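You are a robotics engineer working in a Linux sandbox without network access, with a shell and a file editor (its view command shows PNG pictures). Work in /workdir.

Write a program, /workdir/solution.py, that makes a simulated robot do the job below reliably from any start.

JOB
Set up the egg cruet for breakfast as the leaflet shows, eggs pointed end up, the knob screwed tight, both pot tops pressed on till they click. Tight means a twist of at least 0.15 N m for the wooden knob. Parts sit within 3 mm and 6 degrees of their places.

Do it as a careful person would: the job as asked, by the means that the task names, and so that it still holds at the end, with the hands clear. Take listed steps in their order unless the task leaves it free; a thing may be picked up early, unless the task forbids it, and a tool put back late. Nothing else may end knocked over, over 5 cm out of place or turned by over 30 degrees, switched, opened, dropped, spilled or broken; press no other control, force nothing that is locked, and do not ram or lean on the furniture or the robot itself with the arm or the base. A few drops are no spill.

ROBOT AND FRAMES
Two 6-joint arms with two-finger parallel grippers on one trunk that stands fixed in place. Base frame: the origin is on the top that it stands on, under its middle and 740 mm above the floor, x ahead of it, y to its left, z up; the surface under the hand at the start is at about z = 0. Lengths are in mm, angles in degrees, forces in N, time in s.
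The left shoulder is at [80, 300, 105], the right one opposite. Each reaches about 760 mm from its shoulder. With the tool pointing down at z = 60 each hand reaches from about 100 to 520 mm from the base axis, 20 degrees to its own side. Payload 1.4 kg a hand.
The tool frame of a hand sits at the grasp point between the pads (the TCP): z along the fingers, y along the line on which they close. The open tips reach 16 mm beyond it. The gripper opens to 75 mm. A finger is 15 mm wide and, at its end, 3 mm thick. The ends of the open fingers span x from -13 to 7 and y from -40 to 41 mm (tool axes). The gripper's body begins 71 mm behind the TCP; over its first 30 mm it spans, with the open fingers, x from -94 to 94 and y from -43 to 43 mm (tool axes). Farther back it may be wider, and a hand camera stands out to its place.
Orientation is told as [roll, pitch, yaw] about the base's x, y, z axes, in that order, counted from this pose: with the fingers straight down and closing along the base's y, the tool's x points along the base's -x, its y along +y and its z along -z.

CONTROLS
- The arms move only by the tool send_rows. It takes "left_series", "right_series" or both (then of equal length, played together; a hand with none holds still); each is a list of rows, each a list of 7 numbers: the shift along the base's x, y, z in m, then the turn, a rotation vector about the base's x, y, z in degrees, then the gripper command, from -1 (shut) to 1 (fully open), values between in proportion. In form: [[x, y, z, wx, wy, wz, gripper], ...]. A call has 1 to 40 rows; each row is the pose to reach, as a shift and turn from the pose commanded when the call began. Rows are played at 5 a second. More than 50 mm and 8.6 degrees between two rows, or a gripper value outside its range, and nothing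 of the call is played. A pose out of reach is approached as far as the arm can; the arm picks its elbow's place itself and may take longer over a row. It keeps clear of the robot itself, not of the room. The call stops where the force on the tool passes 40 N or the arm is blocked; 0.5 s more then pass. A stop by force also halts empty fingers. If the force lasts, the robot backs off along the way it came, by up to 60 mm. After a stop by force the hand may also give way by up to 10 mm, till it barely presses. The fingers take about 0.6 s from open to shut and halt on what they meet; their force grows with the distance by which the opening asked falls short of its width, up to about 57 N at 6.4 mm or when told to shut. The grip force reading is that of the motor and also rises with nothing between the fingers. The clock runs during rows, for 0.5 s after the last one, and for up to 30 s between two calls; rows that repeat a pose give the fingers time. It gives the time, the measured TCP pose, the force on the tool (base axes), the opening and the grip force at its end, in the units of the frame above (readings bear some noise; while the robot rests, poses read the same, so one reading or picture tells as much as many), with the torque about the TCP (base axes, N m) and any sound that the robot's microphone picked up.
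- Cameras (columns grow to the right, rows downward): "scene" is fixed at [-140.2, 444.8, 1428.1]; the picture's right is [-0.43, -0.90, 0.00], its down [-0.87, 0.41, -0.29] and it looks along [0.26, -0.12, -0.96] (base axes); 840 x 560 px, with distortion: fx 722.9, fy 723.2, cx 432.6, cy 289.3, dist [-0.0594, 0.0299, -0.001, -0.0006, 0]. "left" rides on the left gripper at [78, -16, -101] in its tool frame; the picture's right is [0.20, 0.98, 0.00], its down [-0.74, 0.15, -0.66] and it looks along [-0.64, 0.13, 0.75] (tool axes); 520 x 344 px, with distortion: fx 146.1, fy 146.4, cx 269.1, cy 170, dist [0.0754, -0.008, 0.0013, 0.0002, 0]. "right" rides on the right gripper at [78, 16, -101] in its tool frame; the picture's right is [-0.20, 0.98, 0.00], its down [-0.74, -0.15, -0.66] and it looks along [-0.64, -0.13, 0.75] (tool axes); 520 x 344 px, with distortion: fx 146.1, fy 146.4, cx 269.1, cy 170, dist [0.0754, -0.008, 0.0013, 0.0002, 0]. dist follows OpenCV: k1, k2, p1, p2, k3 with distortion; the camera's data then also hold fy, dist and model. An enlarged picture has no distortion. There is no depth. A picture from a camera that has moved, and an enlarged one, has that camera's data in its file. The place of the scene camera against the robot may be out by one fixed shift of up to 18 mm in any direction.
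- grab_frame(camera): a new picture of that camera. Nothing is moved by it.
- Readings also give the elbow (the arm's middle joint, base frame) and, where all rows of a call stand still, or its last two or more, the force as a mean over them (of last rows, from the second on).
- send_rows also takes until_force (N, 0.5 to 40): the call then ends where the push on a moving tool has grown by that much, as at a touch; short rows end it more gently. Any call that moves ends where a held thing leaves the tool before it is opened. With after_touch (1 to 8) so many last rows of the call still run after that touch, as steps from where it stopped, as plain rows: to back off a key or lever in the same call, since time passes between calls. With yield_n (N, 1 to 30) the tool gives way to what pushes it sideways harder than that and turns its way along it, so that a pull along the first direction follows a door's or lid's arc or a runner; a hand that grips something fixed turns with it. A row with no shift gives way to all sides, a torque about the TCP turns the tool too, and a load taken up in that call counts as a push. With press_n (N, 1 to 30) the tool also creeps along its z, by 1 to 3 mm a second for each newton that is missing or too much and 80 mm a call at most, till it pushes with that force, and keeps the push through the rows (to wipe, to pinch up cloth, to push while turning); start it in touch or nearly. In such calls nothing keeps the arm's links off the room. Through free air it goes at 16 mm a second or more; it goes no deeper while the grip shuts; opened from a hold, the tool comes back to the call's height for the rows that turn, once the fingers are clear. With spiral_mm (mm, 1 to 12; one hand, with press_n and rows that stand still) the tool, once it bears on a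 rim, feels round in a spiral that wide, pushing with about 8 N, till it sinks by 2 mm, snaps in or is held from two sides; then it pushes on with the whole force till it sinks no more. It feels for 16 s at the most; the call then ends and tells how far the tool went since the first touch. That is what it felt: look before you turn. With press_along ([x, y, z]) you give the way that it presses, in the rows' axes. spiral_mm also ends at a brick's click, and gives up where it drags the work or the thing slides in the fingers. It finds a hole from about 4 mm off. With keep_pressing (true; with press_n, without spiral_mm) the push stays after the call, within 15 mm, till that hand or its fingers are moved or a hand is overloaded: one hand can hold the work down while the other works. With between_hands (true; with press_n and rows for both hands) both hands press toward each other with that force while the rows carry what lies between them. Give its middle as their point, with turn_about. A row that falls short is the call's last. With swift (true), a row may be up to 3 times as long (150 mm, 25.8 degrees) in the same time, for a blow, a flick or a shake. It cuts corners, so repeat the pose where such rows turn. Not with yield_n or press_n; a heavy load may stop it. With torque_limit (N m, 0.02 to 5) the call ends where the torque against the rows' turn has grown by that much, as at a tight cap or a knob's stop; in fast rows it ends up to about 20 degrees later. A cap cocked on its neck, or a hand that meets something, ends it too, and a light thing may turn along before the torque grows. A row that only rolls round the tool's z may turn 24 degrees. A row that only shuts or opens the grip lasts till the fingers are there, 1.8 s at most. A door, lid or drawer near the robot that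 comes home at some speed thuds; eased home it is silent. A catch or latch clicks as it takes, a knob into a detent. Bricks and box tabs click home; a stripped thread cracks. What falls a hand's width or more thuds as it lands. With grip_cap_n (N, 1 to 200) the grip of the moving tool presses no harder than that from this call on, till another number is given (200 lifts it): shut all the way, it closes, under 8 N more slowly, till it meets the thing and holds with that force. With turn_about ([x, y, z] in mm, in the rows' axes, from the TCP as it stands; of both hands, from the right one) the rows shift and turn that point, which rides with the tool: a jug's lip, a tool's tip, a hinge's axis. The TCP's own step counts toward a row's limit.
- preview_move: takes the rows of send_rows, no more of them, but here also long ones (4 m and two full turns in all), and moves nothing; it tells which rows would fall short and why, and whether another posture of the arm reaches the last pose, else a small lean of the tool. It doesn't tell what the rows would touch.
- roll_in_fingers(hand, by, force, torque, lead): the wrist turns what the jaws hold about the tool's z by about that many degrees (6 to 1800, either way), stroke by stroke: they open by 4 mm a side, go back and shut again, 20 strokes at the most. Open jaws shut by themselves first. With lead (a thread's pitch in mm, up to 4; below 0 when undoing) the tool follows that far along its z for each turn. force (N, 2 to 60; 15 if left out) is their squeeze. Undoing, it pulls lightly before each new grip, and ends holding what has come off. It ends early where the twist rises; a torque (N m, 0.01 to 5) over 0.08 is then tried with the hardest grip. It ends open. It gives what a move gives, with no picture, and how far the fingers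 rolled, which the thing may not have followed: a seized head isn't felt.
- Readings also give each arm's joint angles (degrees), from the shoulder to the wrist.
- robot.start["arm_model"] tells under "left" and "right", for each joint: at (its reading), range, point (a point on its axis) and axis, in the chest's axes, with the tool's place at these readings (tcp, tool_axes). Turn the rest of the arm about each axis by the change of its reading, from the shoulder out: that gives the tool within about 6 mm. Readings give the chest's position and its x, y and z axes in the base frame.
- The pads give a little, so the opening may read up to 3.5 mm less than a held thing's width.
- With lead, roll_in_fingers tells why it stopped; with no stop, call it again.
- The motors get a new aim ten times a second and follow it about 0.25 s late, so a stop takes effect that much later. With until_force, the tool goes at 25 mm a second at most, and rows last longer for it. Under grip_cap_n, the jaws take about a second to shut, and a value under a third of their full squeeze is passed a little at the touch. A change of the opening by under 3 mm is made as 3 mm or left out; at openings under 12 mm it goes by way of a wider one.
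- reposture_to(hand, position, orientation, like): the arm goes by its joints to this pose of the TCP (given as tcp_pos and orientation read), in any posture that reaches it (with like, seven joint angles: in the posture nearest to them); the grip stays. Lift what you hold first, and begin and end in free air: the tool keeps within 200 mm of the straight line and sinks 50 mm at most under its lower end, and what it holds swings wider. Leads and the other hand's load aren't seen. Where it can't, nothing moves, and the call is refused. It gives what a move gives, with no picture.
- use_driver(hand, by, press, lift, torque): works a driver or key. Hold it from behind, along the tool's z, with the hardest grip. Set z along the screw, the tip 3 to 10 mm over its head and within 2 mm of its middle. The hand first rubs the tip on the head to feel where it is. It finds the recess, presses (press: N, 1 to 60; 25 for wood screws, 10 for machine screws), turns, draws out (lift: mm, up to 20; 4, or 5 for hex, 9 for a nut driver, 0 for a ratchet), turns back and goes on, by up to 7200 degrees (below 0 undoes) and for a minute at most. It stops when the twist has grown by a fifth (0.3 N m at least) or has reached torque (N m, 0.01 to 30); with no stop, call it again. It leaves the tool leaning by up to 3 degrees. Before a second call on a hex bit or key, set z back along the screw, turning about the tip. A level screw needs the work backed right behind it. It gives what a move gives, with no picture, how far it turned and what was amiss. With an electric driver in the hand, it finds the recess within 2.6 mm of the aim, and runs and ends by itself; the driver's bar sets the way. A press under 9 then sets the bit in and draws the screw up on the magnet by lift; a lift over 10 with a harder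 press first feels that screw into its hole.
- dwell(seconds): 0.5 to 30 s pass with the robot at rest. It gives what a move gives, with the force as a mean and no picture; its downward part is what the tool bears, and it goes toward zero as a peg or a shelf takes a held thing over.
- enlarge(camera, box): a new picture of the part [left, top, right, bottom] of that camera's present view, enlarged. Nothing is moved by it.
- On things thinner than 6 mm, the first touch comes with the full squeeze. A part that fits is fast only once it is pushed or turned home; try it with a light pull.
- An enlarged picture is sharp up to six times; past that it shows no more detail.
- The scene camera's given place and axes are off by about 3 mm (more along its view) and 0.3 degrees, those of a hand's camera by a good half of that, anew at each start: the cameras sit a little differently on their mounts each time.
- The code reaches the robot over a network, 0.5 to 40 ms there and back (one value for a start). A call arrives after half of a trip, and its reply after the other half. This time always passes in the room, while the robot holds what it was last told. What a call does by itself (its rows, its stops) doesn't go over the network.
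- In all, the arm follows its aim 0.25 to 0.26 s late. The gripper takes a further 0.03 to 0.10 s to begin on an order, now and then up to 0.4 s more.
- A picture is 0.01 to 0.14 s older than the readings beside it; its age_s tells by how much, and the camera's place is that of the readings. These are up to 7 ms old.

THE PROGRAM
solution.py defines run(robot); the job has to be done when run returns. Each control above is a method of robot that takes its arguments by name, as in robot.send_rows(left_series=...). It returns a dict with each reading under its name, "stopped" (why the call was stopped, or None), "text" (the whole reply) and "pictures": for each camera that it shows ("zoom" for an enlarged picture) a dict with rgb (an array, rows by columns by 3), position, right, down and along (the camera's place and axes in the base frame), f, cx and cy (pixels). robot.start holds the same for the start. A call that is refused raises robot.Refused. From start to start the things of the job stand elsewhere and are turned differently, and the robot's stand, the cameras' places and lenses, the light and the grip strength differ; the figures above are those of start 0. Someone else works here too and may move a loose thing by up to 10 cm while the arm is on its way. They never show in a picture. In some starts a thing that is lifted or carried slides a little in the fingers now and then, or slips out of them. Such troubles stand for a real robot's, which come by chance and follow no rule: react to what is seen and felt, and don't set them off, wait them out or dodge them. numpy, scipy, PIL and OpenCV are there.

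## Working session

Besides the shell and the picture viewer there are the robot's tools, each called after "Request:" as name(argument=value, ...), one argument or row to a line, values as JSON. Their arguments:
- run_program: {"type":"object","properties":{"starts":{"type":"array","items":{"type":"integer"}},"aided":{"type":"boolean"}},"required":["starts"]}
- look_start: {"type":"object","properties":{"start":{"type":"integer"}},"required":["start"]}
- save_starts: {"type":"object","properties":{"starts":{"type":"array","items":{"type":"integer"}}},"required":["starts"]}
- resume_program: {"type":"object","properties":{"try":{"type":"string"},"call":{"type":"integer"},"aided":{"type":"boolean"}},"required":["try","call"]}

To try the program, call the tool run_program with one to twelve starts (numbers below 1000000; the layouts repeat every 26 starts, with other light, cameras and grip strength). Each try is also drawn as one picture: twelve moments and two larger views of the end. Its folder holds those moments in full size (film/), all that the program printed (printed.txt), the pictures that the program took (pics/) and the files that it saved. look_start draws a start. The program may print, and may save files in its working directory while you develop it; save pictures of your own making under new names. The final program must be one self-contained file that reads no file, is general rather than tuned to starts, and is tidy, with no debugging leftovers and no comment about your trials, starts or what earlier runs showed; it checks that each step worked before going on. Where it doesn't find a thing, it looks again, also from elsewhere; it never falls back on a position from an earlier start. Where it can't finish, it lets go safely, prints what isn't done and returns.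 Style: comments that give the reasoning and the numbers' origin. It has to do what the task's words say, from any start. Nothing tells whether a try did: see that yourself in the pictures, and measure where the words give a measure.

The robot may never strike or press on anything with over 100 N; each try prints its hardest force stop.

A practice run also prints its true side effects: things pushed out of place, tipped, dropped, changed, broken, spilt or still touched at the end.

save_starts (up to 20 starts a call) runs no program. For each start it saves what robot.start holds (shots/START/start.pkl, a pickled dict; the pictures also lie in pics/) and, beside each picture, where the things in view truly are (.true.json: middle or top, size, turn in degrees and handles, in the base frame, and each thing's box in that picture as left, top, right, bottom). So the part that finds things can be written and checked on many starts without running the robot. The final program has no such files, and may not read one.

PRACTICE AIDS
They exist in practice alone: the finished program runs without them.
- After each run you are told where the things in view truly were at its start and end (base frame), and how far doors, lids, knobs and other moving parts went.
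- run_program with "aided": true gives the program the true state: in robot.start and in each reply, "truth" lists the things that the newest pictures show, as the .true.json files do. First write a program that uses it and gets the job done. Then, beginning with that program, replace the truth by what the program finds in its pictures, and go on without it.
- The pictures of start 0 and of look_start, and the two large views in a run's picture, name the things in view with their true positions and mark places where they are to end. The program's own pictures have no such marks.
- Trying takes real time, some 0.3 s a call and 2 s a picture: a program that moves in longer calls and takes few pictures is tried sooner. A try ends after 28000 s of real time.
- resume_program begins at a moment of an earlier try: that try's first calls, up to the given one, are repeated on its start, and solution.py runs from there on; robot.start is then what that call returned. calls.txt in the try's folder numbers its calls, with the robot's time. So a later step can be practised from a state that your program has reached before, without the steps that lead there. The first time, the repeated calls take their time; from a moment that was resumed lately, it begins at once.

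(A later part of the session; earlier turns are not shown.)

Request:
run_program(
  starts=[216,219,1028,1035],
  aided=true,
)

```text
start 216: the program ran to its end; ended at 103 s after 71 calls; force stops 0; side effects: none; picture: runs/035_start216/film.png
truly, at the start (base frame, mm): cruet base middle [343.0, 218.0, 63.0], turned -88.0 degrees; column middle [430.0, 422.0, 45.0], turned -90.0 degrees; teal egg cup middle [21.0, 531.0, 23.0], turned -19.0 degrees; boiled egg middle [335.0, 592.0, 32.0], turned -90.0 degrees; teal egg cup middle [103.0, 457.0, 23.0], turned -173.0 degrees; boiled egg middle [335.0, 507.0, 32.0], turned -90.0 degrees; teal egg cup middle [240.0, 422.0, 27.0], turned -90.0 degrees; boiled egg middle [430.0, 592.0, 32.0], turned -90.0 degrees; teal egg cup middle [335.0, 422.0, 27.0], turned -90.0 degrees; boiled egg middle [430.0, 507.0, 32.0], turned -90.0 degrees; salt pot middle [350.0, -98.0, 31.0], turned -90.0 degrees; pepper pot middle [350.0, -164.0, 31.0], turned -90.0 degrees; spoon gallery middle [335.0, -5.0, 13.0], turned -78.0 degrees; egg spoon middle [440.0, 2.0, 61.0], turned -90.0 degrees; egg spoon middle [440.0, -48.0, 61.0], turned -90.0 degrees; egg spoon middle [440.0, -98.0, 61.0], turned -90.0 degrees
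truly, at the end (base frame, mm): cruet base middle [343.0, 218.0, 63.0], turned -88.0 degrees; column middle [430.0, 422.0, 45.0], turned -90.0 degrees; teal egg cup middle [21.0, 531.0, 23.0], turned -19.0 degrees; boiled egg middle [335.0, 592.0, 32.0], turned -90.0 degrees; teal egg cup middle [103.0, 457.0, 23.0], turned -173.0 degrees; boiled egg middle [335.0, 507.0, 32.0], turned -90.0 degrees; teal egg cup middle [240.0, 422.0, 27.0], turned -90.0 degrees; boiled egg middle [430.0, 592.0, 32.0], turned -90.0 degrees; teal egg cup middle [335.0, 422.0, 27.0], turned -90.0 degrees; boiled egg middle [430.0, 507.0, 32.0], turned -90.0 degrees; salt pot middle [350.0, -98.0, 31.0], turned -90.0 degrees; pepper pot middle [350.0, -164.0, 31.0], turned -90.0 degrees; spoon gallery middle [335.0, -5.0, 13.0], turned -78.0 degrees; egg spoon middle [440.0, -48.0, 61.0], turned -90.0 degrees; egg spoon middle [440.0, -98.0, 61.0], turned -90.0 degrees; egg spoon middle [440.0, -148.0, 61.0], turned -90.0 degrees

start 219: the program ran to its end; ended at 165 s after 114 calls; force stops 0; side effects: none; picture: runs/035_start219/film.png
truly, at the start (base frame, mm): cruet base middle [360.0, 114.0, 63.0], turned -80.0 degrees; column middle [430.0, 322.0, 45.0], turned -90.0 degrees; teal egg cup middle [64.0, 471.0, 23.0], turned -55.0 degrees; boiled egg middle [335.0, 492.0, 32.0], turned -90.0 degrees; teal egg cup middle [270.0, 393.0, 27.0], turned -73.0 degrees; boiled egg middle [335.0, 407.0, 32.0], turned -90.0 degrees; teal egg cup middle [240.0, 322.0, 27.0], turned -90.0 degrees; boiled egg middle [430.0, 492.0, 32.0], turned -90.0 degrees; teal egg cup middle [335.0, 322.0, 27.0], turned -90.0 degrees; boiled egg middle [430.0, 407.0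, 32.0], turned -90.0 degrees; salt pot middle [364.0, -198.0, 31.0], turned -89.0 degrees; pepper pot middle [364.0, -264.0, 31.0], turned -89.0 degrees; spoon gallery middle [348.0, -106.0, 13.0], turned -77.0 degrees; egg spoon middle [453.0, -98.0, 61.0], turned -89.0 degrees; egg spoon middle [453.0, -148.0, 61.0], turned -89.0 degrees; egg spoon middle [454.0, -198.0, 61.0], turned -89.0 degrees
truly, at the end (base frame, mm): cruet base middle [288.0, 96.0, 63.0], turned -81.0 degrees; column middle [430.0, 322.0, 45.0], turned -90.0 degrees; teal egg cup middle [64.0, 471.0, 23.0], turned -55.0 degrees; boiled egg middle [335.0, 492.0, 32.0], turned -90.0 degrees; teal egg cup middle [270.0, 393.0, 27.0], turned -73.0 degrees; boiled egg middle [335.0, 407.0, 32.0], turned -90.0 degrees; teal egg cup middle [240.0, 322.0, 27.0], turned -90.0 degrees; boiled egg middle [430.0, 492.0, 32.0], turned -90.0 degrees; teal egg cup middle [335.0, 322.0, 27.0], turned -90.0 degrees; boiled egg middle [430.0, 407.0, 32.0], turned -90.0 degrees; salt pot middle [364.0, -198.0, 31.0], turned -89.0 degrees; pepper pot middle [364.0, -264.0, 31.0], turned -89.0 degrees; spoon gallery middle [348.0, -106.0, 13.0], turned -77.0 degrees; egg spoon middle [453.0, -98.0, 61.0], turned -89.0 degrees; egg spoon middle [453.0, -148.0, 61.0], turned -89.0 degrees; egg spoon middle [454.0, -198.0, 61.0], turned -89.0 degrees

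start 1028: the program ran to its end; ended at 77 s after 58 calls; force stops 0; side effects: none; picture: runs/035_start1028/film.png
truly, at the start (base frame, mm): cruet base middle [328.0, 221.0, 63.0], turned -86.0 degrees; column middle [443.0, 416.0, 45.0], turned -91.0 degrees; teal egg cup middle [253.0, 660.0, 23.0], turned -41.0 degrees; boiled egg middle [352.0, 588.0, 32.0], turned -91.0 degrees; teal egg cup middle [115.0, 477.0, 23.0], turned 168.0 degrees; boiled egg middle [350.0, 503.0, 32.0], turned -91.0 degrees; teal egg cup middle [253.0, 419.0, 27.0], turned -91.0 degrees; boiled egg middle [447.0, 586.0, 32.0], turned -91.0 degrees; teal egg cup middle [348.0, 418.0, 27.0], turned -91.0 degrees; boiled egg middle [445.0, 501.0, 32.0], turned -91.0 degrees; salt pot middle [350.0, -98.0, 31.0], turned -90.0 degrees; pepper pot middle [350.0, -164.0, 31.0], turned -90.0 degrees; spoon gallery middle [335.0, -5.0, 13.0], turned -78.0 degrees; egg spoon middle [440.0, 2.0, 61.0], turned -90.0 degrees; egg spoon middle [440.0, -48.0, 61.0], turned -90.0 degrees; egg spoon middle [440.0, -98.0, 61.0], turned -90.0 degrees
truly, at the end (base frame, mm): cruet base middle [328.0, 221.0, 63.0], turned -86.0 degrees; column middle [443.0, 416.0, 45.0], turned -91.0 degrees; teal egg cup middle [253.0, 660.0, 23.0], turned -41.0 degrees; boiled egg middle [352.0, 588.0, 32.0], turned -91.0 degrees; teal egg cup middle [115.0, 477.0, 23.0], turned 168.0 degrees; boiled egg middle [350.0, 503.0, 32.0], turned -91.0 degrees; teal egg cup middle [253.0, 419.0, 27.0], turned -91.0 degrees; boiled egg middle [447.0, 586.0, 32.0], turned -91.0 degrees; teal egg cup middle [348.0, 418.0, 27.0], turned -91.0 degrees; boiled egg middle [445.0, 501.0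, 32.0], turned -91.0 degrees; salt pot middle [350.0, -98.0, 31.0], turned -90.0 degrees; pepper pot middle [350.0, -164.0, 31.0], turned -90.0 degrees; spoon gallery middle [335.0, -5.0, 13.0], turned -78.0 degrees; egg spoon middle [440.0, 2.0, 61.0], turned -90.0 degrees; egg spoon middle [440.0, -48.0, 61.0], turned -90.0 degrees; egg spoon middle [440.0, -98.0, 61.0], turned -90.0 degrees

start 1035: the program ran to its end; ended at 65 s after 47 calls; force stops 0; side effects: none; picture: runs/035_start1035/film.png
truly, at the start (base frame, mm): cruet base middle [315.0, 121.0, 63.0], turned 178.0 degrees; column middle [430.0, 322.0, 45.0], turned -90.0 degrees; teal egg cup middle [81.0, 456.0, 23.0], turned 90.0 degrees; boiled egg middle [335.0, 492.0, 32.0], turned -90.0 degrees; teal egg cup middle [266.0, 430.0, 27.0], turned -37.0 degrees; boiled egg middle [335.0, 407.0, 32.0], turned -90.0 degrees; teal egg cup middle [240.0, 322.0, 27.0], turned -90.0 degrees; boiled egg middle [430.0, 492.0, 32.0], turned -90.0 degrees; teal egg cup middle [335.0, 322.0, 27.0], turned -90.0 degrees; boiled egg middle [430.0, 407.0, 32.0], turned -90.0 degrees; salt pot middle [350.0, -198.0, 31.0], turned -90.0 degrees; pepper pot middle [350.0, -264.0, 31.0], turned -90.0 degrees; spoon gallery middle [335.0, -105.0, 13.0], turned -78.0 degrees; egg spoon middle [440.0, -98.0, 61.0], turned -90.0 degrees; egg spoon middle [440.0, -148.0, 61.0], turned -90.0 degrees; egg spoon middle [440.0, -198.0, 61.0], turned -90.0 degrees
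truly, at the end (base frame, mm): cruet base middle [315.0, 121.0, 63.0], turned 178.0 degrees; column middle [430.0, 322.0, 45.0], turned -90.0 degrees; teal egg cup middle [81.0, 456.0, 23.0], turned 90.0 degrees; boiled egg middle [335.0, 492.0, 32.0], turned -90.0 degrees; teal egg cup middle [266.0, 430.0, 27.0], turned -37.0 degrees; boiled egg middle [335.0, 407.0, 32.0], turned -90.0 degrees; teal egg cup middle [240.0, 322.0, 27.0], turned -90.0 degrees; boiled egg middle [430.0, 492.0, 32.0], turned -90.0 degrees; teal egg cup middle [335.0, 322.0, 27.0], turned -90.0 degrees; boiled egg middle [430.0, 407.0, 32.0], turned -90.0 degrees; salt pot middle [350.0, -198.0, 31.0], turned -90.0 degrees; pepper pot middle [350.0, -264.0, 31.0], turned -90.0 degrees; spoon gallery middle [335.0, -105.0, 13.0], turned -78.0 degrees; egg spoon middle [440.0, -98.0, 61.0], turned -90.0 degrees; egg spoon middle [440.0, -148.0, 61.0], turned -90.0 degrees; egg spoon middle [440.0, -198.0, 61.0], turned -90.0 degrees
CRASH
```

```bash
cd /workdir && for s in 216 219 1028 1035; do echo == $s; grep "cand base\|cand tray\|cand block\|eye\|missing\|look\|LOST\|cpu\|Error" runs/035_start$s/say.txt | cut -c1-170; done
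```

```text
== 216
6 cand base 0.88>0.88@348,212/0
7 cand tray 1.07>1.07@340,497/0 0.75>0.61@365,-107/0
8 cand block 1.07>1.07@453,-99/0 0.62>0.65@402,123/0
12 eye [-0.   -0.    2.41] [0.61 0.71 0.75 0.77]
27 cand tray 0.59>0.09@280,-544/0
31 missing ['tray']
35 look left 0.51  cam [-2.58 -6.02  6.54 -1.98 -5.62 -0.39] column0.30/48 nest0.33/19 nest0.34/22
37 look left 0.53  cam [ 1.15 -6.29  7.52  0.55 -0.39  0.46] column0.33/49 nest0.22/15 nest0.31/19 nest0.25/18
39 look left 0.55  cam [ 5.17 -3.45 -1.84  0.43  2.    1.93]
41 look left 0.64  cam [-2.59  6.73 -0.66 -1.22 -0.39 -0.62]
45 look right 0.31  cam [ 13.73  -7.31 -10.1   -0.54   2.15   0.01] leaflet0.04/28 gallery0.17/98 salt0.09/29 pepper0.23/32 gold0.10/20 silver0.29/24 knob0.07/22 spoon0.0
46   second look block 0.34 360.0 [ 0.25 -0.59  0.    0.    0.   -0.07]
46 LOST block [451.83 -99.29   0.  ] 0.34 72.0
47   second look gallery 0.53 478.0 [-0.99 17.53  0.    0.    0.   -0.5 ]
48   second look salt 0.79 135.0 [ 1.3  21.57  0.    0.    0.    0.  ]
49   second look pepper 0.45 155.0 [-2.1  20.34  0.    0.    0.    0.  ]
50   second look gold 0.25 130.0 [-0.44 19.17  0.    0.    0.    0.  ]
50 LOST gold [ 215.18 -107.95    0.  ] 0.25 20.0
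51   second look silver 0.43 126.0 [-2.07 20.45  0.    0.    0.    0.  ]
52   second look knob 0.6 106.0 [ 4.32 18.03  0.    0.    0.    0.  ]
54 look right 0.39  cam [-2.42  2.54  3.69 -0.18 -0.23  0.53] leaflet0.22/61 cup0.33/22
56 look right 0.44  cam [-0.65 -2.63 -4.5  -0.64 -1.36  0.15]
58 look right 0.47  cam [ 0.67 -1.11  0.03  0.08  0.48  0.09] leaflet0.19/49 column0.24/42
60 look right 0.47  cam [ 0.39 -2.2   3.51 -0.27  0.13 -0.56]
60 cand tray 0.73>0.73@390,-96/0 0.57>0.57@346,-86/0
60 cand block 0.95>0.95@451,-78/0 0.80>0.80@455,-122/0 0.59>0.59@451,-26/0
71 look right 0.62  cam [-2.26  3.13  0.57  0.59  0.61 -1.2 ] leaflet0.12/18
71 cand tray 1.25>1.25@348,-74/0 0.71>0.71@388,-73/0
71 cpu 51.23 351 MB
== 219
6 cand base 0.82>0.82@356,106/0 0.61>0.37@318,-375/0
7 cand tray 0.96>0.96@345,-184/0 0.79>0.85@303,-201/0 0.70>0.70@324,404/0
9 cand block 0.99>0.99@453,-189/0 0.75>0.75@470,-603/0 0.67>0.38@440,-180/0
12 eye [-0.    0.   -0.47] [0.57 0.81 0.76 0.77]
29 missing ['tray', 'column', 'gold', 'knob']
33 look left 0.61  cam [ -4.1  -13.9   -6.15  -0.3    0.8    2.45]
35 look left 0.56  cam [ 0.94 -2.14  2.62  0.21  0.41 -0.14] nest0.24/16 nest0.34/29 nest0.20/20
37 look left 0.59  cam [ 0.96 -3.01  0.58 -0.35  0.54  0.26]
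39 look left 0.67  cam [ 1.13  2.19 -1.16 -0.19 -0.24  0.59]
43 look right 0.57  cam [-8.95 -6.3  -0.17 -0.35  1.01 -5.41] leaflet0.34/66
45 look right 0.54  cam [ 1.58  0.19  0.49  0.22 -0.01  0.4 ] leaflet0.18/31 cup0.33/25
47 look right 0.62  cam [-0.37 -1.95 -3.02  0.17  0.1   0.1 ]
49 look right 0.58  cam [-0.57  0.58  0.   -0.03  0.06  0.23] leaflet0.23/104
51 look right 0.61  cam [ 1.4  -1.4   0.48  0.   -0.12  0.16] spoon0.21/14
65 look left 0.30  cam [ 1.98  5.79  3.78  1.09 -0.97 -0.6 ] base0.05/402
66   second look base 0.11 1207.0 [4.06 4.95 0.   0.   0.   6.41]
66 LOST base [354.8  106.74   0.  ] 0.11 402.0
66 cand base 0.90>0.90@286,91/0
75 look right 0.77 BARE cam [-0.04 -0.85  0.03 -0.13  0.13  0.18]
84 look left 0.56  cam [-0.4   2.28 -3.27 -0.64 -0.02 -0.1 ] gallery0.17/13
84 cand tray 0.94>0.94@336,393/0 0.55>0.55@424,395/0
95 look right 0.61  cam [ 0.33 -1.68 -1.2  -0.14 -0.41 -0.28] cup0.26/18
105 look right 0.00 BARE cam [-0.  0.  0.  0.  0.  0.]
114 missing []
114 cpu 64.11 451 MB
== 1028
7 cand base 0.80>0.80@332,211/0 0.57>0.30@356,-279/0
9 cand tray 0.98>0.98@342,-87/0 0.89>0.89@352,496/0 0.85>0.87@271,-80/0 0.69>0.69@334,488/0 0.68>0.63@357,-97/0
9 cand block 1.05>1.05@441,-76/0
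12 eye [0.   0.   0.77] [0.58 0.77 0.54 0.76 0.75]
28 missing ['silver', 'gold']
31 look left 0.66  cam [ 1.4  -2.42  1.22  0.2  -1.29 -3.27] nest0.34/18
33 look left 0.64  cam [ 1.78 -1.38  1.53 -0.21  1.25  0.18] nest0.21/16 nest0.31/16
35 look left 0.69  cam [ 0.94 -2.68  1.44 -0.02  0.35 -0.11]
37 look left 0.78  cam [ 0.7  -1.43 -0.43  0.16  0.13  0.02]
41 look right 0.57  cam [-0.9  -6.34  0.29 -0.9   1.19  0.78] leaflet0.35/28
43 look right 0.59  cam [ 2.27  0.4   1.33 -0.1  -0.2  -0.1 ] column0.30/19 spoon0.35/14
45 look right 0.61  cam [ 0.36 -0.32 -2.52 -0.05  0.41  0.  ]
47 look right 0.62  cam [-0.21 -0.46  0.01 -0.07 -0.01  0.17]
49 look right 0.60  cam [-0.27 -1.44  0.87  0.11 -0.   -0.16] spoon0.25/16
58 cpu 30.77 422 MB
== 1035
5 cand tray 1.06>1.06@329,-157/0 0.84>0.84@313,427/0 0.71>0.71@299,405/0
8 eye [ 0.   -0.   -9.41] [0.76 0.48]
26 missing ['base', 'block', 'egg', 'gallery', 'column', 'salt', 'spoon', 'spoon', 'spoon', 'spoon']
29 look left 0.72  cam [-13.96  14.86   2.63   1.25   0.06  -0.24] nest0.34/18
31 look left 0.65  cam [-1.18 -0.53 -0.45  0.16 -0.32 -0.13] nest0.23/21
33 look left 0.67  cam [-2.14  2.4  -2.53 -0.28 -0.25  0.15]
35 look left 0.79  cam [ 1.01  1.53 -1.63 -0.1  -0.11  0.05]
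39 look right 0.54  cam [-3.01 12.46  2.21 -4.04 -1.91  3.78] nest0.20/16
41 look right 0.62  cam [ 2.78  0.52  1.04 -0.16  0.86  0.3 ] cup0.27/24
43 look right 0.64  cam [ 1.33 -1.38 -3.43 -0.07  0.   -0.02]
45 look right 0.63  cam [-6.11 -1.26 -1.52  0.03  0.31 -0.6 ]
47 look right 0.62  cam [ 3.03  0.31  0.18  0.1   0.31 -0.09]
47 cand base 1.02>1.02@305,136/0 0.84>0.84@303,126/0
IndexError: index -1 is out of bounds for axis 0 with size 0
47 cpu 32.71 291 MB
```

```bash
cd /workdir && wc -l src/* && tail -40 runs/035_start1035/say.txt
```

```text
   147 src/a_kin.py
   255 src/b_shapes.py
   226 src/c_vision.py
   187 src/d_arm.py
   113 src/e_scene.py
   408 src/f_bench.py
   193 src/g_plan.py
   114 src/h_scout.py
   428 src/i_job.py
  2071 total
43 look right 0.64  cam [ 1.33 -1.38 -3.43 -0.07  0.   -0.02]
43 travel right 2 [32. 12. 77. 66.  0.  0.]
45 look right 0.63  cam [-6.11 -1.26 -1.52  0.03  0.31 -0.6 ]
45 errors True [-0.64  8.85  2.02 -0.84 -0.31  0.41  1.64  0.3  -0.38  0.73 -2.58  2.65 -0.01  0.11  0.03 -0.03 -0.01 -0.02]
45 travel right 2 [45. 10. 82. 73.  0. -0.]
47 look right 0.62  cam [ 3.03  0.31  0.18  0.1   0.31 -0.09]
47 cand base 1.02>1.02@305,136/0 0.84>0.84@303,126/0
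47 Traceback (most recent call last):
  File "solution.py", line 2140, in run
    job.survey()
    ~~~~~~~~~~^^
  File "solution.py", line 1648, in survey
    self.sweep((0.15 + unseen) * np.exp(-(cKDTree(landmarks).query(TABLE)[0] / (300 + 200 * thorough)) ** 2), thorough)
    ~~~~~~~~~~^^^^^^^^^^^^^^^^^^^^^^^^^^^^^^^^^^^^^^^^^^^^^^^^^^^^^^^^^^^^^^^^^^^^^^^^^^^^^^^^^^^^^^^^^^^^^^^^^^^^^^^^^
  File "solution.py", line 1623, in sweep
    self.hand_scan(arm, times < 3, thorough)
    ~~~~~~~~~~~~~~^^^^^^^^^^^^^^^^^^^^^^^^^^
  File "solution.py", line 1605, in hand_scan
    self.scan(arm.hand, wide, cells, screens, thorough)
    ~~~~~~~~~^^^^^^^^^^^^^^^^^^^^^^^^^^^^^^^^^^^^^^^^^^
  File "solution.py", line 1119, in scan
    self.recognise(kind, name, whole, [(whole, around)], screens, thorough)
    ~~~~~~~~~~~~~~^^^^^^^^^^^^^^^^^^^^^^^^^^^^^^^^^^^^^^^^^^^^^^^^^^^^^^^^^
  File "solution.py", line 1177, in recognise
    found = [t for t in self.candidates(wanted[0], tilts, tiles, screens) if t.score > 0.55][:len(wanted) * len(tilts) + 3]
                        ~~~~~~~~~~~~~~~^^^^^^^^^^^^^^^^^^^^^^^^^^^^^^^^^^
  File "solution.py", line 1140, in candidates
    hits += [(*hit, None, picture) for tilt in tilts for hit in search(picture, kind, solids, tilt, cells)]
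                                                                ~~~~~~^^^^^^^^^^^^^^^^^^^^^^^^^^^^^^^^^^^^
  File "solution.py", line 918, in search
    edges = Edges(picture, [probe], [], max(size * scale / 14, 2.0))
  File "solution.py", line 496, in __init__
    parts = [picture.outline(t, spacing) for t in things]
             ~~~~~~~~~~~~~~~^^^^^^^^^^^^
  File "solution.py", line 485, in outline
    marks = np.arange(spacing / 2, end[-1], spacing)
                                   ~~~^^^^
IndexError: index -1 is out of bounds for axis 0 with size 0

47 cpu 32.71 291 MB
```

```bash
cd /workdir && cat src/h_scout.py
```

```text
# ---------------------------------------------------------------- moving about and looking around

class Scout(Bench):
    def travel(self, arm, goal):
        self.follow(arm, way_to(self, arm, goal))

    def follow(self, arm, corners):
        say("travel", arm.hand, len(corners), corners[-1].round())  #DEV
        arrived = arm.play(rows_along(corners, 0.7 if arm.held else 1.0))
        arm.rest = np.eye(4)
        if not arrived:
            raise Trouble(f"the {arm.hand} hand was stopped on its way: {arm.reply['stopped']}")
        if np.abs(arm.q - corners[-1]).max() > 6:
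            raise Trouble(f"the {arm.hand} hand did not get where it was sent")

    def park(self, arm):
        goal = posture(55.0 * SIDE[arm.hand])
        if np.abs(arm.q - goal).max() > 10:
            self.travel(arm, goal)

    def calibrate(self, arm):
        """Looks at the known things from four unlike postures, which tells most of the arm's errors."""
        offsets = np.array([t.p for t in self.things if t.kind != "leaflet"] + [(330, 0, 0)]) - arm.foot[:3, 3]
        x, y, _ = np.exp(-norm(offsets, axis=1) / 120) @ offsets
        swing, fingers = np.clip(np.degrees(np.arctan2(y, x)), -45, 45), False
        for by, reach, heading, lean in ((0, 260, 0, 20), (-15, 280, 50, 35), (15, 330, -50, 35), (0, 380, 0, 25)):
            self.travel(arm, posture(swing + by, reach, 190.0, heading, lean))
            fingers = fingers or self.find_fingers(arm)
            try:
                self.look(arm)
            except Lost:
                continue
        say("errors", fingers, arm.errors)  #DEV

    def scene_scans(self, thorough):
        """Searches with the scene camera, the arms swung aside one way and then another. Returns which cells it saw."""
        whole = Picture(self.robot.start["pictures"]["scene"], self.eye)
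        searched = np.zeros(len(TABLE), bool)
        for _ in range(3):
            left = ~searched & whole.shows(TABLE + 15 * Z, [self.stand] + self.all("leaflet")) & (thorough | (self.remoteness(TABLE) == 0))
            cells, parks = TABLE[left], {}
            for arm in self.arms:
                choices = [posture(swing * SIDE[arm.hand]) for swing in (55, 35, 75, 15, 95, -5, 115, -35)]
                parks[arm] = min(choices, key=lambda q: arm.body(q).hides(cells + 15 * Z, self.eye.p) @ (1 + 2 * (cells[:, 0] > 180)))
            bodies = [arm.body(q) for arm, q in parks.items()]
            corners = cells[:, None] + grid((-15, 15), (-15, 15), 15)
            searched[left] = whole.shows(corners.reshape(-1, 3), bodies).reshape(-1, 4).all(1)
            if (searched & left).sum() < 12:
                break
            for arm in sorted(self.arms, key=lambda a: -parks[a][0] * SIDE[a.hand]):
                self.travel(arm, parks[arm])
            self.scan("scene", self.picture("scene", self.eye), TABLE[searched & left], [self.stand] + bodies, thorough)
            if not self.missing:
                break
        return searched

    def in_range(self, picture, screens):
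        """Which table cells a hand camera shows well enough to search them."""
        inside = picture.holds(picture.project(TABLE + 20 * Z), 25)
        return inside & picture.shows(TABLE + 20 * Z, screens) & (norm(TABLE - picture.camera.p, axis=1) < 420)

    def hand_scan(self, arm, cells, thorough):
        (wide,), screens = self.look(arm)
        cells = TABLE[cells & self.in_range(wide, screens)]
        if len(cells):
            self.scan(arm.hand, wide, cells, screens, thorough)

    def sweep(self, hope, thorough):
        """Searches with the hand cameras, first where `hope`, a weight for each table cell, is greatest."""
        stations, shows = [], []
        for arm, swing, reach, heading in itertools.product(self.arms, range(-45, 116, 20), (220, 330), (0, -65, 65)):
            q = posture(swing * SIDE[arm.hand], reach, 175.0, heading, 15.0)
            picture = Picture(self.robot.start["pictures"][arm.hand], Thing("camera", arm.tool_at(q) @ arm.mount))
            hand = Thing("hand", arm.tool_at(q), solids=hand_solids(arm.width), margin=8.0)
            if np.isfinite(posture_costs(arm, q)) and not arm.held:
                stations.append((arm, q))
                shows.append(self.in_range(picture, [hand, self.stand] + self.things))
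        shows, times = np.array(shows), np.zeros(len(TABLE))
        for _ in range(10 if thorough else 6):
            best = np.argmax(shows @ (hope * 0.1 ** times))
            arm, q = stations[best]
            self.park(self.other(arm))
            self.travel(arm, q)
            self.hand_scan(arm, times < 3, thorough)
            if not self.missing:
                break
            times += shows[best]
            shows[best] = False

    def survey(self, nearby=None):
        """Finds what is missing: with the camera of a hand that is `nearby`, then the scene camera, then both hands'."""
        self.robot.state(self, "bring", "survey")  #DEV
        if nearby and self.missing:
            self.hand_scan(nearby, cKDTree([t.p * (1, 1, 0) for t in self.missing]).query(TABLE)[0] < 150, False)
            if not self.missing:
                return
        for thorough in (False, True):
            searched = self.scene_scans(thorough)
            say("missing", [t.name for t in self.missing])  #DEV
            if not all(arm.sightings for arm in self.arms):
                for arm in self.arms:
                    self.park(self.other(arm))
                    self.calibrate(arm)
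                # The scene camera set the frame that everything is known in; the arms tell where the robot stands in it.
                self.stand.pose = frame(np.mean([arm.errors[:3] for arm in self.arms], axis=0) * (1, 1, 0))
            if self.missing:
                unseen = ~searched | np.any([t.hides(TABLE + 20 * Z, self.eye.p) for t in self.things], axis=0)
                landmarks = [t.p for t in self.missing if t.p.any()] or [t.p for t in self.all("tray")] + [(330, 0, 0)]
                self.sweep((0.15 + unseen) * np.exp(-(cKDTree(landmarks).query(TABLE)[0] / (300 + 200 * thorough)) ** 2), thorough)
            self.robot.state(self, "bring", "surveyed")  #DEV
            if not self.missing:
                return
        # The work goes on as far as it can without these; the emptier table may show them later.
        self.put_off += self.missing
```

```bash
cd /workdir && cat src/c_vision.py src/e_scene.py
```

```text
# ---------------------------------------------------------------- fitting shapes to pictures

def camera_pose(data):
    return frame(data["position"], rot(rotvec(np.c_[data["right"], data["down"], data["along"]])))


class Picture:
    """One image and its lens. `camera` is the pose, shared by pictures taken from one place."""

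    def __init__(self, data, camera, gains=1.0):
        self.rgb, self.camera = np.float32(data["rgb"]) * np.float32(gains), camera
        self.f = np.array([data["f"], data.get("fy", data["f"])], float)
        self.centre = np.array([data["cx"], data["cy"]], float) - 0.5
        self.dist = np.array(data.get("dist", np.zeros(5)), float)
        self.size = np.array(self.rgb.shape[1::-1])
        self.maps = {}
        # A root makes edges in dark and bright parts count alike; colour counts extra, as shine hardly alters it.
        r, g, b = cv2.split(np.sqrt(cv2.GaussianBlur(self.rgb, (0, 0), 0.8) + 12.0) * 22.0)
        self.image = cv2.merge([(r + g + b) / 3, 1.1 * (r - g), 0.6 * (r + g - 2 * b)])

    def project(self, points):
        p = self.camera.local(points)
        depth = np.maximum(p[..., 2], 1.0)
        x, y = p[..., 0] / depth, p[..., 1] / depth
        k1, k2, p1, p2, k3 = self.dist
        # The lens polynomial folds back beyond the picture's corners.
        r2 = np.minimum(x * x + y * y, 0.3 * ((self.size / self.f) ** 2).sum())
        gain = 1 + r2 * (k1 + r2 * (k2 + r2 * k3)) + np.clip(2 * p1 * y + 2 * p2 * x, -0.05, 0.05)
        return np.stack([x * gain + p2 * r2, y * gain + p1 * r2], -1) * self.f + self.centre

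    def holds(self, pixels, border=3):
        return ((pixels > border) & (pixels < self.size - 1 - border)).all(-1)

    def sample(self, pixels):
        maps = np.clip(pixels, -9, 3000).astype(np.float32)
        return cv2.remap(self.image, maps, None, cv2.INTER_LINEAR, borderMode=cv2.BORDER_REPLICATE)

    def shows(self, points, screens):
        seen = self.holds(self.project(points))
        for screen in screens:
            if seen.any():
                seen[seen] = ~screen.hides(points[seen], self.camera.p)
        return seen

    def rgb_at(self, points):
        pixels = np.clip(self.project(points) + 0.5, 0, self.size - 1).astype(int)
        return self.rgb[pixels[..., 1], pixels[..., 0]]

    def balance(self, greys):
        """The gains of red, green and blue that take out the colour cast of camera and light, given points that are grey."""
        rgb = self.rgb_at(greys) + 1.0
        return np.percentile(rgb[:, 1:2] / rgb, range(35, 66, 5), axis=0).mean(0)

    def colours(self, points):
        """Brightness against the picture's, redness and yellowness; as logarithms, so the exposure drops out."""
        r, g, b = np.moveaxis(np.log(self.rgb_at(points) + 8.0), -1, 0)
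        return np.stack([g - np.log(np.median(self.rgb[::8, ::8, 1]) + 8.0), r - g, g - b], -1)

    def edge_maps(self, slop):
        """For eight directions: is there such an edge within `slop` pixels, more than is usual around here? In percent."""
        if slop not in self.maps:
            gx, gy = (cv2.Scharr(self.image, -1, *order, scale=1 / 32) for order in ((1, 0), (0, 1)))
            xx, yy, xy = (gx * gx).sum(2), (gy * gy).sum(2), (gx * gy).sum(2)
            power, angle = np.hypot(xx - yy, 2 * xy), np.degrees(np.arctan2(2 * xy, xx - yy)) / 2
            clear = power / (power + 3.5 ** 2 + 0.5 * cv2.dilate(power, np.ones((3, 3)))) * 1.5
            maps = []
            for k in range(8):
                m = (clear * np.exp(-(wrap(angle - 22.5 * k, 180.0) / 22.0) ** 2)).astype(np.float32)
                m = cv2.dilate(m, cv2.getStructuringElement(cv2.MORPH_ELLIPSE, (2 * slop - 1,) * 2))
                maps.append(np.pad(cv2.GaussianBlur(m, (0, 0), 0.6 * slop) - 0.7 * cv2.blur(m, (10 * slop + 5,) * 2), 1))
            self.maps[slop] = np.array([np.rint(100 * m).astype(np.int8) for m in maps])
        return self.maps[slop]

    def outline(self, thing, spacing):
        """Points every `spacing` pixels on the thing's edges, with their directions, in its own frame."""
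        eye = thing.local(self.camera.p)
        chosen = [s.edges(eye) for s in thing.solids]
        start = np.concatenate([s.start[i] for s, i in zip(thing.solids, chosen)])
        step = np.concatenate([s.step[i] for s, i in zip(thing.solids, chosen)])
        a, b = self.project(thing.world(start)), self.project(thing.world(start + step))
        length = norm(b - a, axis=1) * (self.holds(a, -25) & self.holds(b, -25))
        end = np.cumsum(length)
        marks = np.arange(spacing / 2, end[-1], spacing)
        i = np.searchsorted(end, marks)
        self.picked = (chosen, i, 1 - (end[i] - marks) / length[i])  #DEV
        return start[i] + step[i] * (1 - (end[i] - marks) / length[i])[:, None], unit(step[i])


class Edges:
    """The visible model edges of some things in one picture."""

    def __init__(self, picture, things, screens, spacing=4.0):
        self.picture, self.things = picture, things
        parts = [picture.outline(t, spacing) for t in things]
        owner = np.concatenate([np.full(len(p), k) for k, (p, _) in enumerate(parts)])
        local = np.concatenate([p for p, _ in parts])
        world = np.concatenate([t.world(p) for t, (p, _) in zip(things, parts)])
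        along = np.concatenate([d @ t.R.T for t, (_, d) in zip(things, parts)])
        seen = picture.shows(world, dict.fromkeys([*things, *screens]))
        self.seen = seen  #DEV
        self.owner, self.local, self.pixels = owner[seen], local[seen], picture.project(world[seen])
        self.along = unit(picture.project(world[seen] + 0.2 * along[seen]) - self.pixels)
        self.across = self.along[:, ::-1] * [1, -1]

    def world(self):
        R, p = np.array([t.R for t in self.things]), np.array([t.p for t in self.things])
        return np.einsum("nij,nj->ni", R[self.owner], self.local) + p[self.owner]

    def matches(self, pixels, slop):
        """How well each edge point would fit at other pixels, of which there may be many sets."""
        maps = self.picture.edge_maps(slop)
        way = np.round(np.degrees(np.arctan2(self.across[:, 1], self.across[:, 0])) / 22.5).astype(int) % 8
        column, row = (np.clip(pixels[..., k] + 1.5, 0, int(self.picture.size[k]) + 1).astype(np.int32) for k in (0, 1))
        return maps.take((way.astype(np.int32) * maps.shape[1] + row) * maps.shape[2] + column) / np.float32(100)

    def support(self, pixels, slop):
        return self.matches(pixels, slop).mean(-1)

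    def weakest_support(self):
        """The support of the edges that run in the worst direction. A table's edge bears out only one direction."""
        weighted = self.across * self.matches(self.pixels, 2)[:, None]
        return linalg.eigvalsh(weighted.T @ self.across, self.across.T @ self.across + np.eye(2))[0]

    def measure(self, reach):
        """For each point the clearest picture edges within `reach` pixels that run the same way."""
        steps = np.arange(-reach - 1.5, reach + 1.6, 0.5)
        line = self.pixels[:, None] + steps[:, None] * self.across[:, None]
        strips = [self.picture.sample(line + k * self.along[:, None]) for k in (-1.5, 0.0, 1.5)]
        mean = sum(strips) / 3
        slope = norm(mean[:, 2:] - mean[:, :-2], axis=2)
        skew = norm(strips[2] - strips[0], axis=2)[:, 1:-1] / 3
        before, here, after = slope[:, :-2], slope[:, 1:-1], slope[:, 2:]
        clear = here ** 2 / (here ** 2 + 3.0 ** 2) * np.exp(-(skew[:, 1:-1] / (0.45 * here + 0.5)) ** 2)
        clear *= (here >= before) & (here > after)
        place = steps[2:-2] + 0.25 * (after - before) / np.maximum(2 * here - before - after, 1e-6)
        best = np.argsort(-clear, axis=1)[:, :5]
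        self.clear, self.place = np.take_along_axis(clear, best, 1), np.take_along_axis(place, best, 1)
        self.place[self.clear == 0] = 0.0


def spread_of(body):
    return np.diag(body.doubt) if body.doubt.ndim == 1 else body.doubt


def fit(pictures, things, screens, free, blur=(3.0, 1.5, 0.8)):
    """Moves the `free` cameras and things, each within its doubt, till the model's edges lie on the pictures'.

    `blur` is how many pixels off an edge may lie, round by round. Returns the share of edges that were found.
    """
    spread = linalg.block_diag(*[spread_of(body) for body in free])
    spread = spread[:, spread.any(0)]
    state = np.zeros(spread.shape[1])
    for width in blur:
        sets = [e for e in (Edges(p, things, screens) for p in pictures) if len(e.owner)]
        for edges in sets:
            edges.measure(np.ceil(2.5 * width + 1))
        for _ in range(5):
            H, g = np.eye(len(state)), -state
            found, count = np.zeros(len(things)), np.zeros(len(things))
            for edges in sets:
                picture, points = edges.picture, edges.world()
                pixels = picture.project(points)
                pull = np.stack([((picture.project(points + 0.1 * d) - pixels) * edges.across).sum(1) * 10 for d in np.eye(3)], 1)
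                miss = edges.place - ((pixels - edges.pixels) * edges.across).sum(1)[:, None]
                # The shapes are known to about 0.12 mm, which counts where a pixel is smaller than that.
                variance = width ** 2 + (0.12 * norm(pull, axis=1)) ** 2
                match = edges.clear * np.exp(-0.5 * miss ** 2 / variance[:, None])
                weight = match.sum(1) / (match.sum(1) + 0.25)
                miss = (match ** 2 * miss).sum(1) / np.maximum((match ** 2).sum(1), 1e-12)
                J = np.zeros((len(points), 6 * len(free)))
                for k, body in enumerate(free):
                    sign = np.array([body in (t, t.parent) for t in things])[edges.owner] - float(body is picture.camera)
                    rows = sign != 0
                    if rows.any():
                        J[rows, 6 * k:6 * k + 6] = sign[rows, None] * np.c_[pull[rows], np.radians(np.cross(points[rows] - body.p, pull[rows]))]
                J = J @ spread
                number = np.bincount(edges.owner, minlength=len(things))
                found += np.bincount(edges.owner, match.max(1), len(things))
                count += number
                # Neighbouring points err together, so a long outline doesn't count in proportion.
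                weight /= variance * np.sqrt(1 + number[edges.owner] / 40)
                H, g = H + J.T @ (J * weight[:, None]), g + J.T @ (weight * miss)
            step = np.linalg.solve(H, g)
            state = state + step
            for body, by in zip(free, (spread @ step).reshape(-1, 6)):
                if by.any():
                    move = moved(body.pose, by) @ inv(body.pose)
                    for rider in [body] + [t for t in dict.fromkeys([*things, *screens]) if t.parent is body]:
                        rider.pose = move @ rider.pose
    covariance = spread @ np.linalg.solve(H, spread.T)
    for k, body in enumerate(free):
        body.covariance = covariance[6 * k:6 * k + 6, 6 * k:6 * k + 6]
    for thing, hits, number in zip(things, found, count):
        thing.score, thing.count = hits / max(number, 1), number
    return found.sum() / max(count.sum(), 1)


def swivel_search(picture, things, screens, pivot, span):
    """The likeliest turns of the camera about `pivot`, up to `span` degrees about each axis."""
    edges = Edges(picture, things, screens, spacing=5.0)
    arm = edges.world() - pivot
    flow = np.array([picture.project(pivot + arm @ rot(d)) - edges.pixels for d in np.eye(3)])
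    turns = grid(*[np.arange(-span, span + 0.1, 1.0)] * 3)
    score = edges.support(edges.pixels + np.tensordot(turns, flow, 1), 3)
    best = []
    for _ in range(4):
        best.append(turns[np.argmax(score)])
        score[norm(turns - best[-1], axis=1) < 2.5] = -9
    return best


SCATTER = np.random.default_rng(0).normal(size=(5000, 6)) * np.linspace(0.3, 1.6, 5000)[:, None]


def hunt(pictures, thing, screens):
    """For a thing that is farther off than `fit` can pull it: tries poses all over its doubt and keeps the best."""
    def attempt(pose):
        thing.pose = pose
        return fit(pictures, [thing], screens, [thing]) + 0.04 * (pose is start)

    start, edges = thing.pose, Edges(pictures[-1], [thing], screens, spacing=7.0)
    tries = [start]
    if len(edges.owner) > 5:
        poses = moved(start, SCATTER @ spread_of(thing).T)
        tries += list(poses[np.argsort(-edges.support(pictures[-1].project(carry(poses, edges.local)), 3))[:4]])
    attempt(max(tries, key=attempt))
# ---------------------------------------------------------------- searching pictures

LARGE = ("base", "tray", "leaflet", "block")
ROUND = ("column", "cup", "egg", "nest", "pot", "top", "knob")
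# The tilts at which a part comes to rest when it is not standing, worked out from its outline.
LYING = {"column": (93,), "cup": (80, 180), "egg": (92,), "pot": (90,), "top": (90, 180), "knob": (90,),
         "spoon": (90, -90), "gallery": (161,)}
# Wide bounds on `Picture.colours`, lower and upper, for the things that may look so. Bare metal mirrors the trays.
PALETTE = {
    ("tray",): ((-1.5, 0.05, -0.05), (0.4, 0.6, 0.4)),
    ("block",): ((-1.5, 0.08, 0.16), (0.5, 0.7, 1.0)),
    ("leaflet",): ((-0.3, -0.08, -0.12), (1.5, 0.2, 0.2)),
    ("egg",): ((-0.9, 0.15, 0.12), (0.9, 0.8, 0.8)),
    ("cup",): ((-1.6, -3.0, -0.25), (0.5, -0.1, 0.2)),
    ("knob",): ((-3.0, 0.03, -0.15), (-0.35, 0.6, 0.4)),
    ("top", "silver"): ((-0.85, -0.14, -0.18), (1.5, 0.27, 0.4)),
    ("top", "gold"): ((-1.1, -0.05, 0.35), (1.5, 0.5, 3.0)),
    ("column", "spoon"): ((-1.6, -0.2, -0.2), (1.5, 0.45, 0.5)),
    ("base", "gallery", "pot"): ((-3.0, -0.12, -0.2), (1.5, 0.27, 0.27)),
}
CELL = 24.0
TABLE = grid(np.arange(-24, 560, CELL), np.arange(-720, 721, CELL), 0)


def suits(kind, colours):
    return np.any([((colours > low) & (colours < high)).all(-1) for kinds, (low, high) in PALETTE.items() if kind in kinds], axis=0)


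def box_around(picture, points, least):
    """The part of a picture that holds the points: of the picture's shape, and at least `least` pixels wide."""
    pixels = np.clip(picture.project(points), 0, picture.size)
    size = picture.size * min(1.0, max(least / picture.size[0], *(1.15 * np.ptp(pixels, axis=0) / picture.size)))
    corner = np.clip((pixels.min(0) + pixels.max(0) - size) / 2, 0, picture.size - size)
    return np.r_[corner, corner + size].astype(int).tolist()


def close_box(picture, points):
    """A box around the points that gives up to 3.5 pixels a mm; enlarging is sharp up to six times."""
    scale = picture.f[0] / picture.camera.local(points)[:, 2].mean()
    return box_around(picture, points, picture.size[0] * max(scale / 3.5, 1 / 6))


def tiles_over(picture, cells):
    """Boxes to enlarge, with the table cells that each shows whole, at about 1.2 pixels a mm."""
    if not len(cells):
        return
    scale = picture.f[0] / np.median(picture.camera.local(cells)[:, 2])
    size = picture.size * np.clip(scale / 1.2, 1 / 6, 0.6)
    corners = grid(*[np.linspace(0, 1, 21)] * 2) * (picture.size - size)
    pixels = np.clip(picture.project(cells[:, None] + grid((-36, 36), (-36, 36), (0, 50))), 0, picture.size)
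    shows = ((pixels.min(1) >= corners[:, None] - 1) & (pixels.max(1) <= corners[:, None] + size + 1)).all(-1)
    while shows.sum(1).max() > 2:
        best = np.argmax(shows @ (1 / np.sqrt(shows.sum(0) + 1)))
        yield np.r_[corners[best], corners[best] + size].astype(int).tolist(), cells[shows[best]]
        shows[:, shows[best]] = False


@functools.lru_cache(maxsize=None)
def extent(kind):
    return np.array([np.min([s.low for s in SHAPES[kind]], axis=0), np.max([s.high for s in SHAPES[kind]], axis=0)])


def size_of(kind):
    return np.ptp(extent(kind), axis=0)


@functools.lru_cache(maxsize=None)
def resting(kind, tilt):
    """The pose of a thing that rests at this tilt with its middle over the origin."""
    pose = turn(Y, float(tilt))
    if tilt and kind in LYING:
        pose[:3, 3] = -carry(pose, extent(kind)).mean(0)
        pose[2, 3] -= carry(pose, np.concatenate([s.start for s in SHAPES[kind]]))[:, 2].min()
    return pose


def search(picture, kind, solids, tilt, cells):
    """Slides a thing's outline over the table cells in every turn. Returns the best scores and their poses."""
    size = size_of(kind).max()
    around = cells[:, None] + grid(*[np.linspace(-1, 1, 5) * max(size / 4, 14)] * 2, 12)
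    cells = cells[suits(kind, picture.colours(around)).sum(1) > 2]
    if not len(cells):
        return []
    step = 6.0 if kind in LARGE else 2.0
    period = 360 if tilt % 180 or solids != SHAPES[kind] else 0 if kind in ROUND else 90 if kind == "gallery" else 180
    yaws = np.linspace(0, period, int(np.radians(period) * size / 3 / step) + 1, endpoint=False)
    offsets = grid(*[np.arange(step - CELL, CELL, 2 * step) / 2] * 2, 0)
    span = min(np.median(norm(cells - picture.camera.p, axis=1)) / 7, 100 * step)
    patches = np.unique(np.round(cells[:, :2] / span), axis=0, return_inverse=True)[1].ravel()
    hits = []
    for patch in range(patches.max() + 1):
        spots = (cells[patches == patch, None] + offsets).reshape(-1, 3)
        middle = spots.mean(0)
        scale = picture.f[0] / picture.camera.local(middle)[2]
        slides = np.float32(np.c_[np.ones(len(spots)), picture.project(spots) - picture.project(middle), spots - middle])
        scores = np.zeros((len(yaws), len(spots)))
        for k, yaw in enumerate(yaws):
            probe = Thing(kind, frame(middle) @ turn(Z, yaw) @ resting(kind, tilt), solids=solids)
            edges = Edges(picture, [probe], [], max(size * scale / 14, 2.0))
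            if len(edges.owner) > 15:
                # Perspective makes the outline grow and shear as it slides.
                points = np.vstack([edges.world(), middle])
                flow = picture.project(points + np.eye(3)[:, None]) - picture.project(points)
                effects = [edges.pixels, *np.eye(2)[:, None] + 0 * edges.pixels, *flow[:, :-1] - flow[:, -1:]]
                pixels = np.tensordot(slides, np.float32(effects), 1)
                scores[k] = edges.support(pixels, 2 if step * scale < 3.5 else 3) * min(1.0, len(edges.owner) / 30)
        for _ in range(5 if kind == "tray" else 3):
            k, i = np.unravel_index(np.argmax(scores), scores.shape)
            hits.append((scores[k, i], frame(spots[i]) @ turn(Z, yaws[k]) @ resting(kind, tilt)))
            # A tray is nearly square and fits two of its own edges crosswise too, so both turns stay in the running.
            rivals = (np.abs(wrap(yaws - yaws[k], 180.0)) < 45) | (kind != "tray")
            scores[np.ix_(rivals, norm(spots - spots[i], axis=1) < size / 2)] = 0.0
    return hits
```

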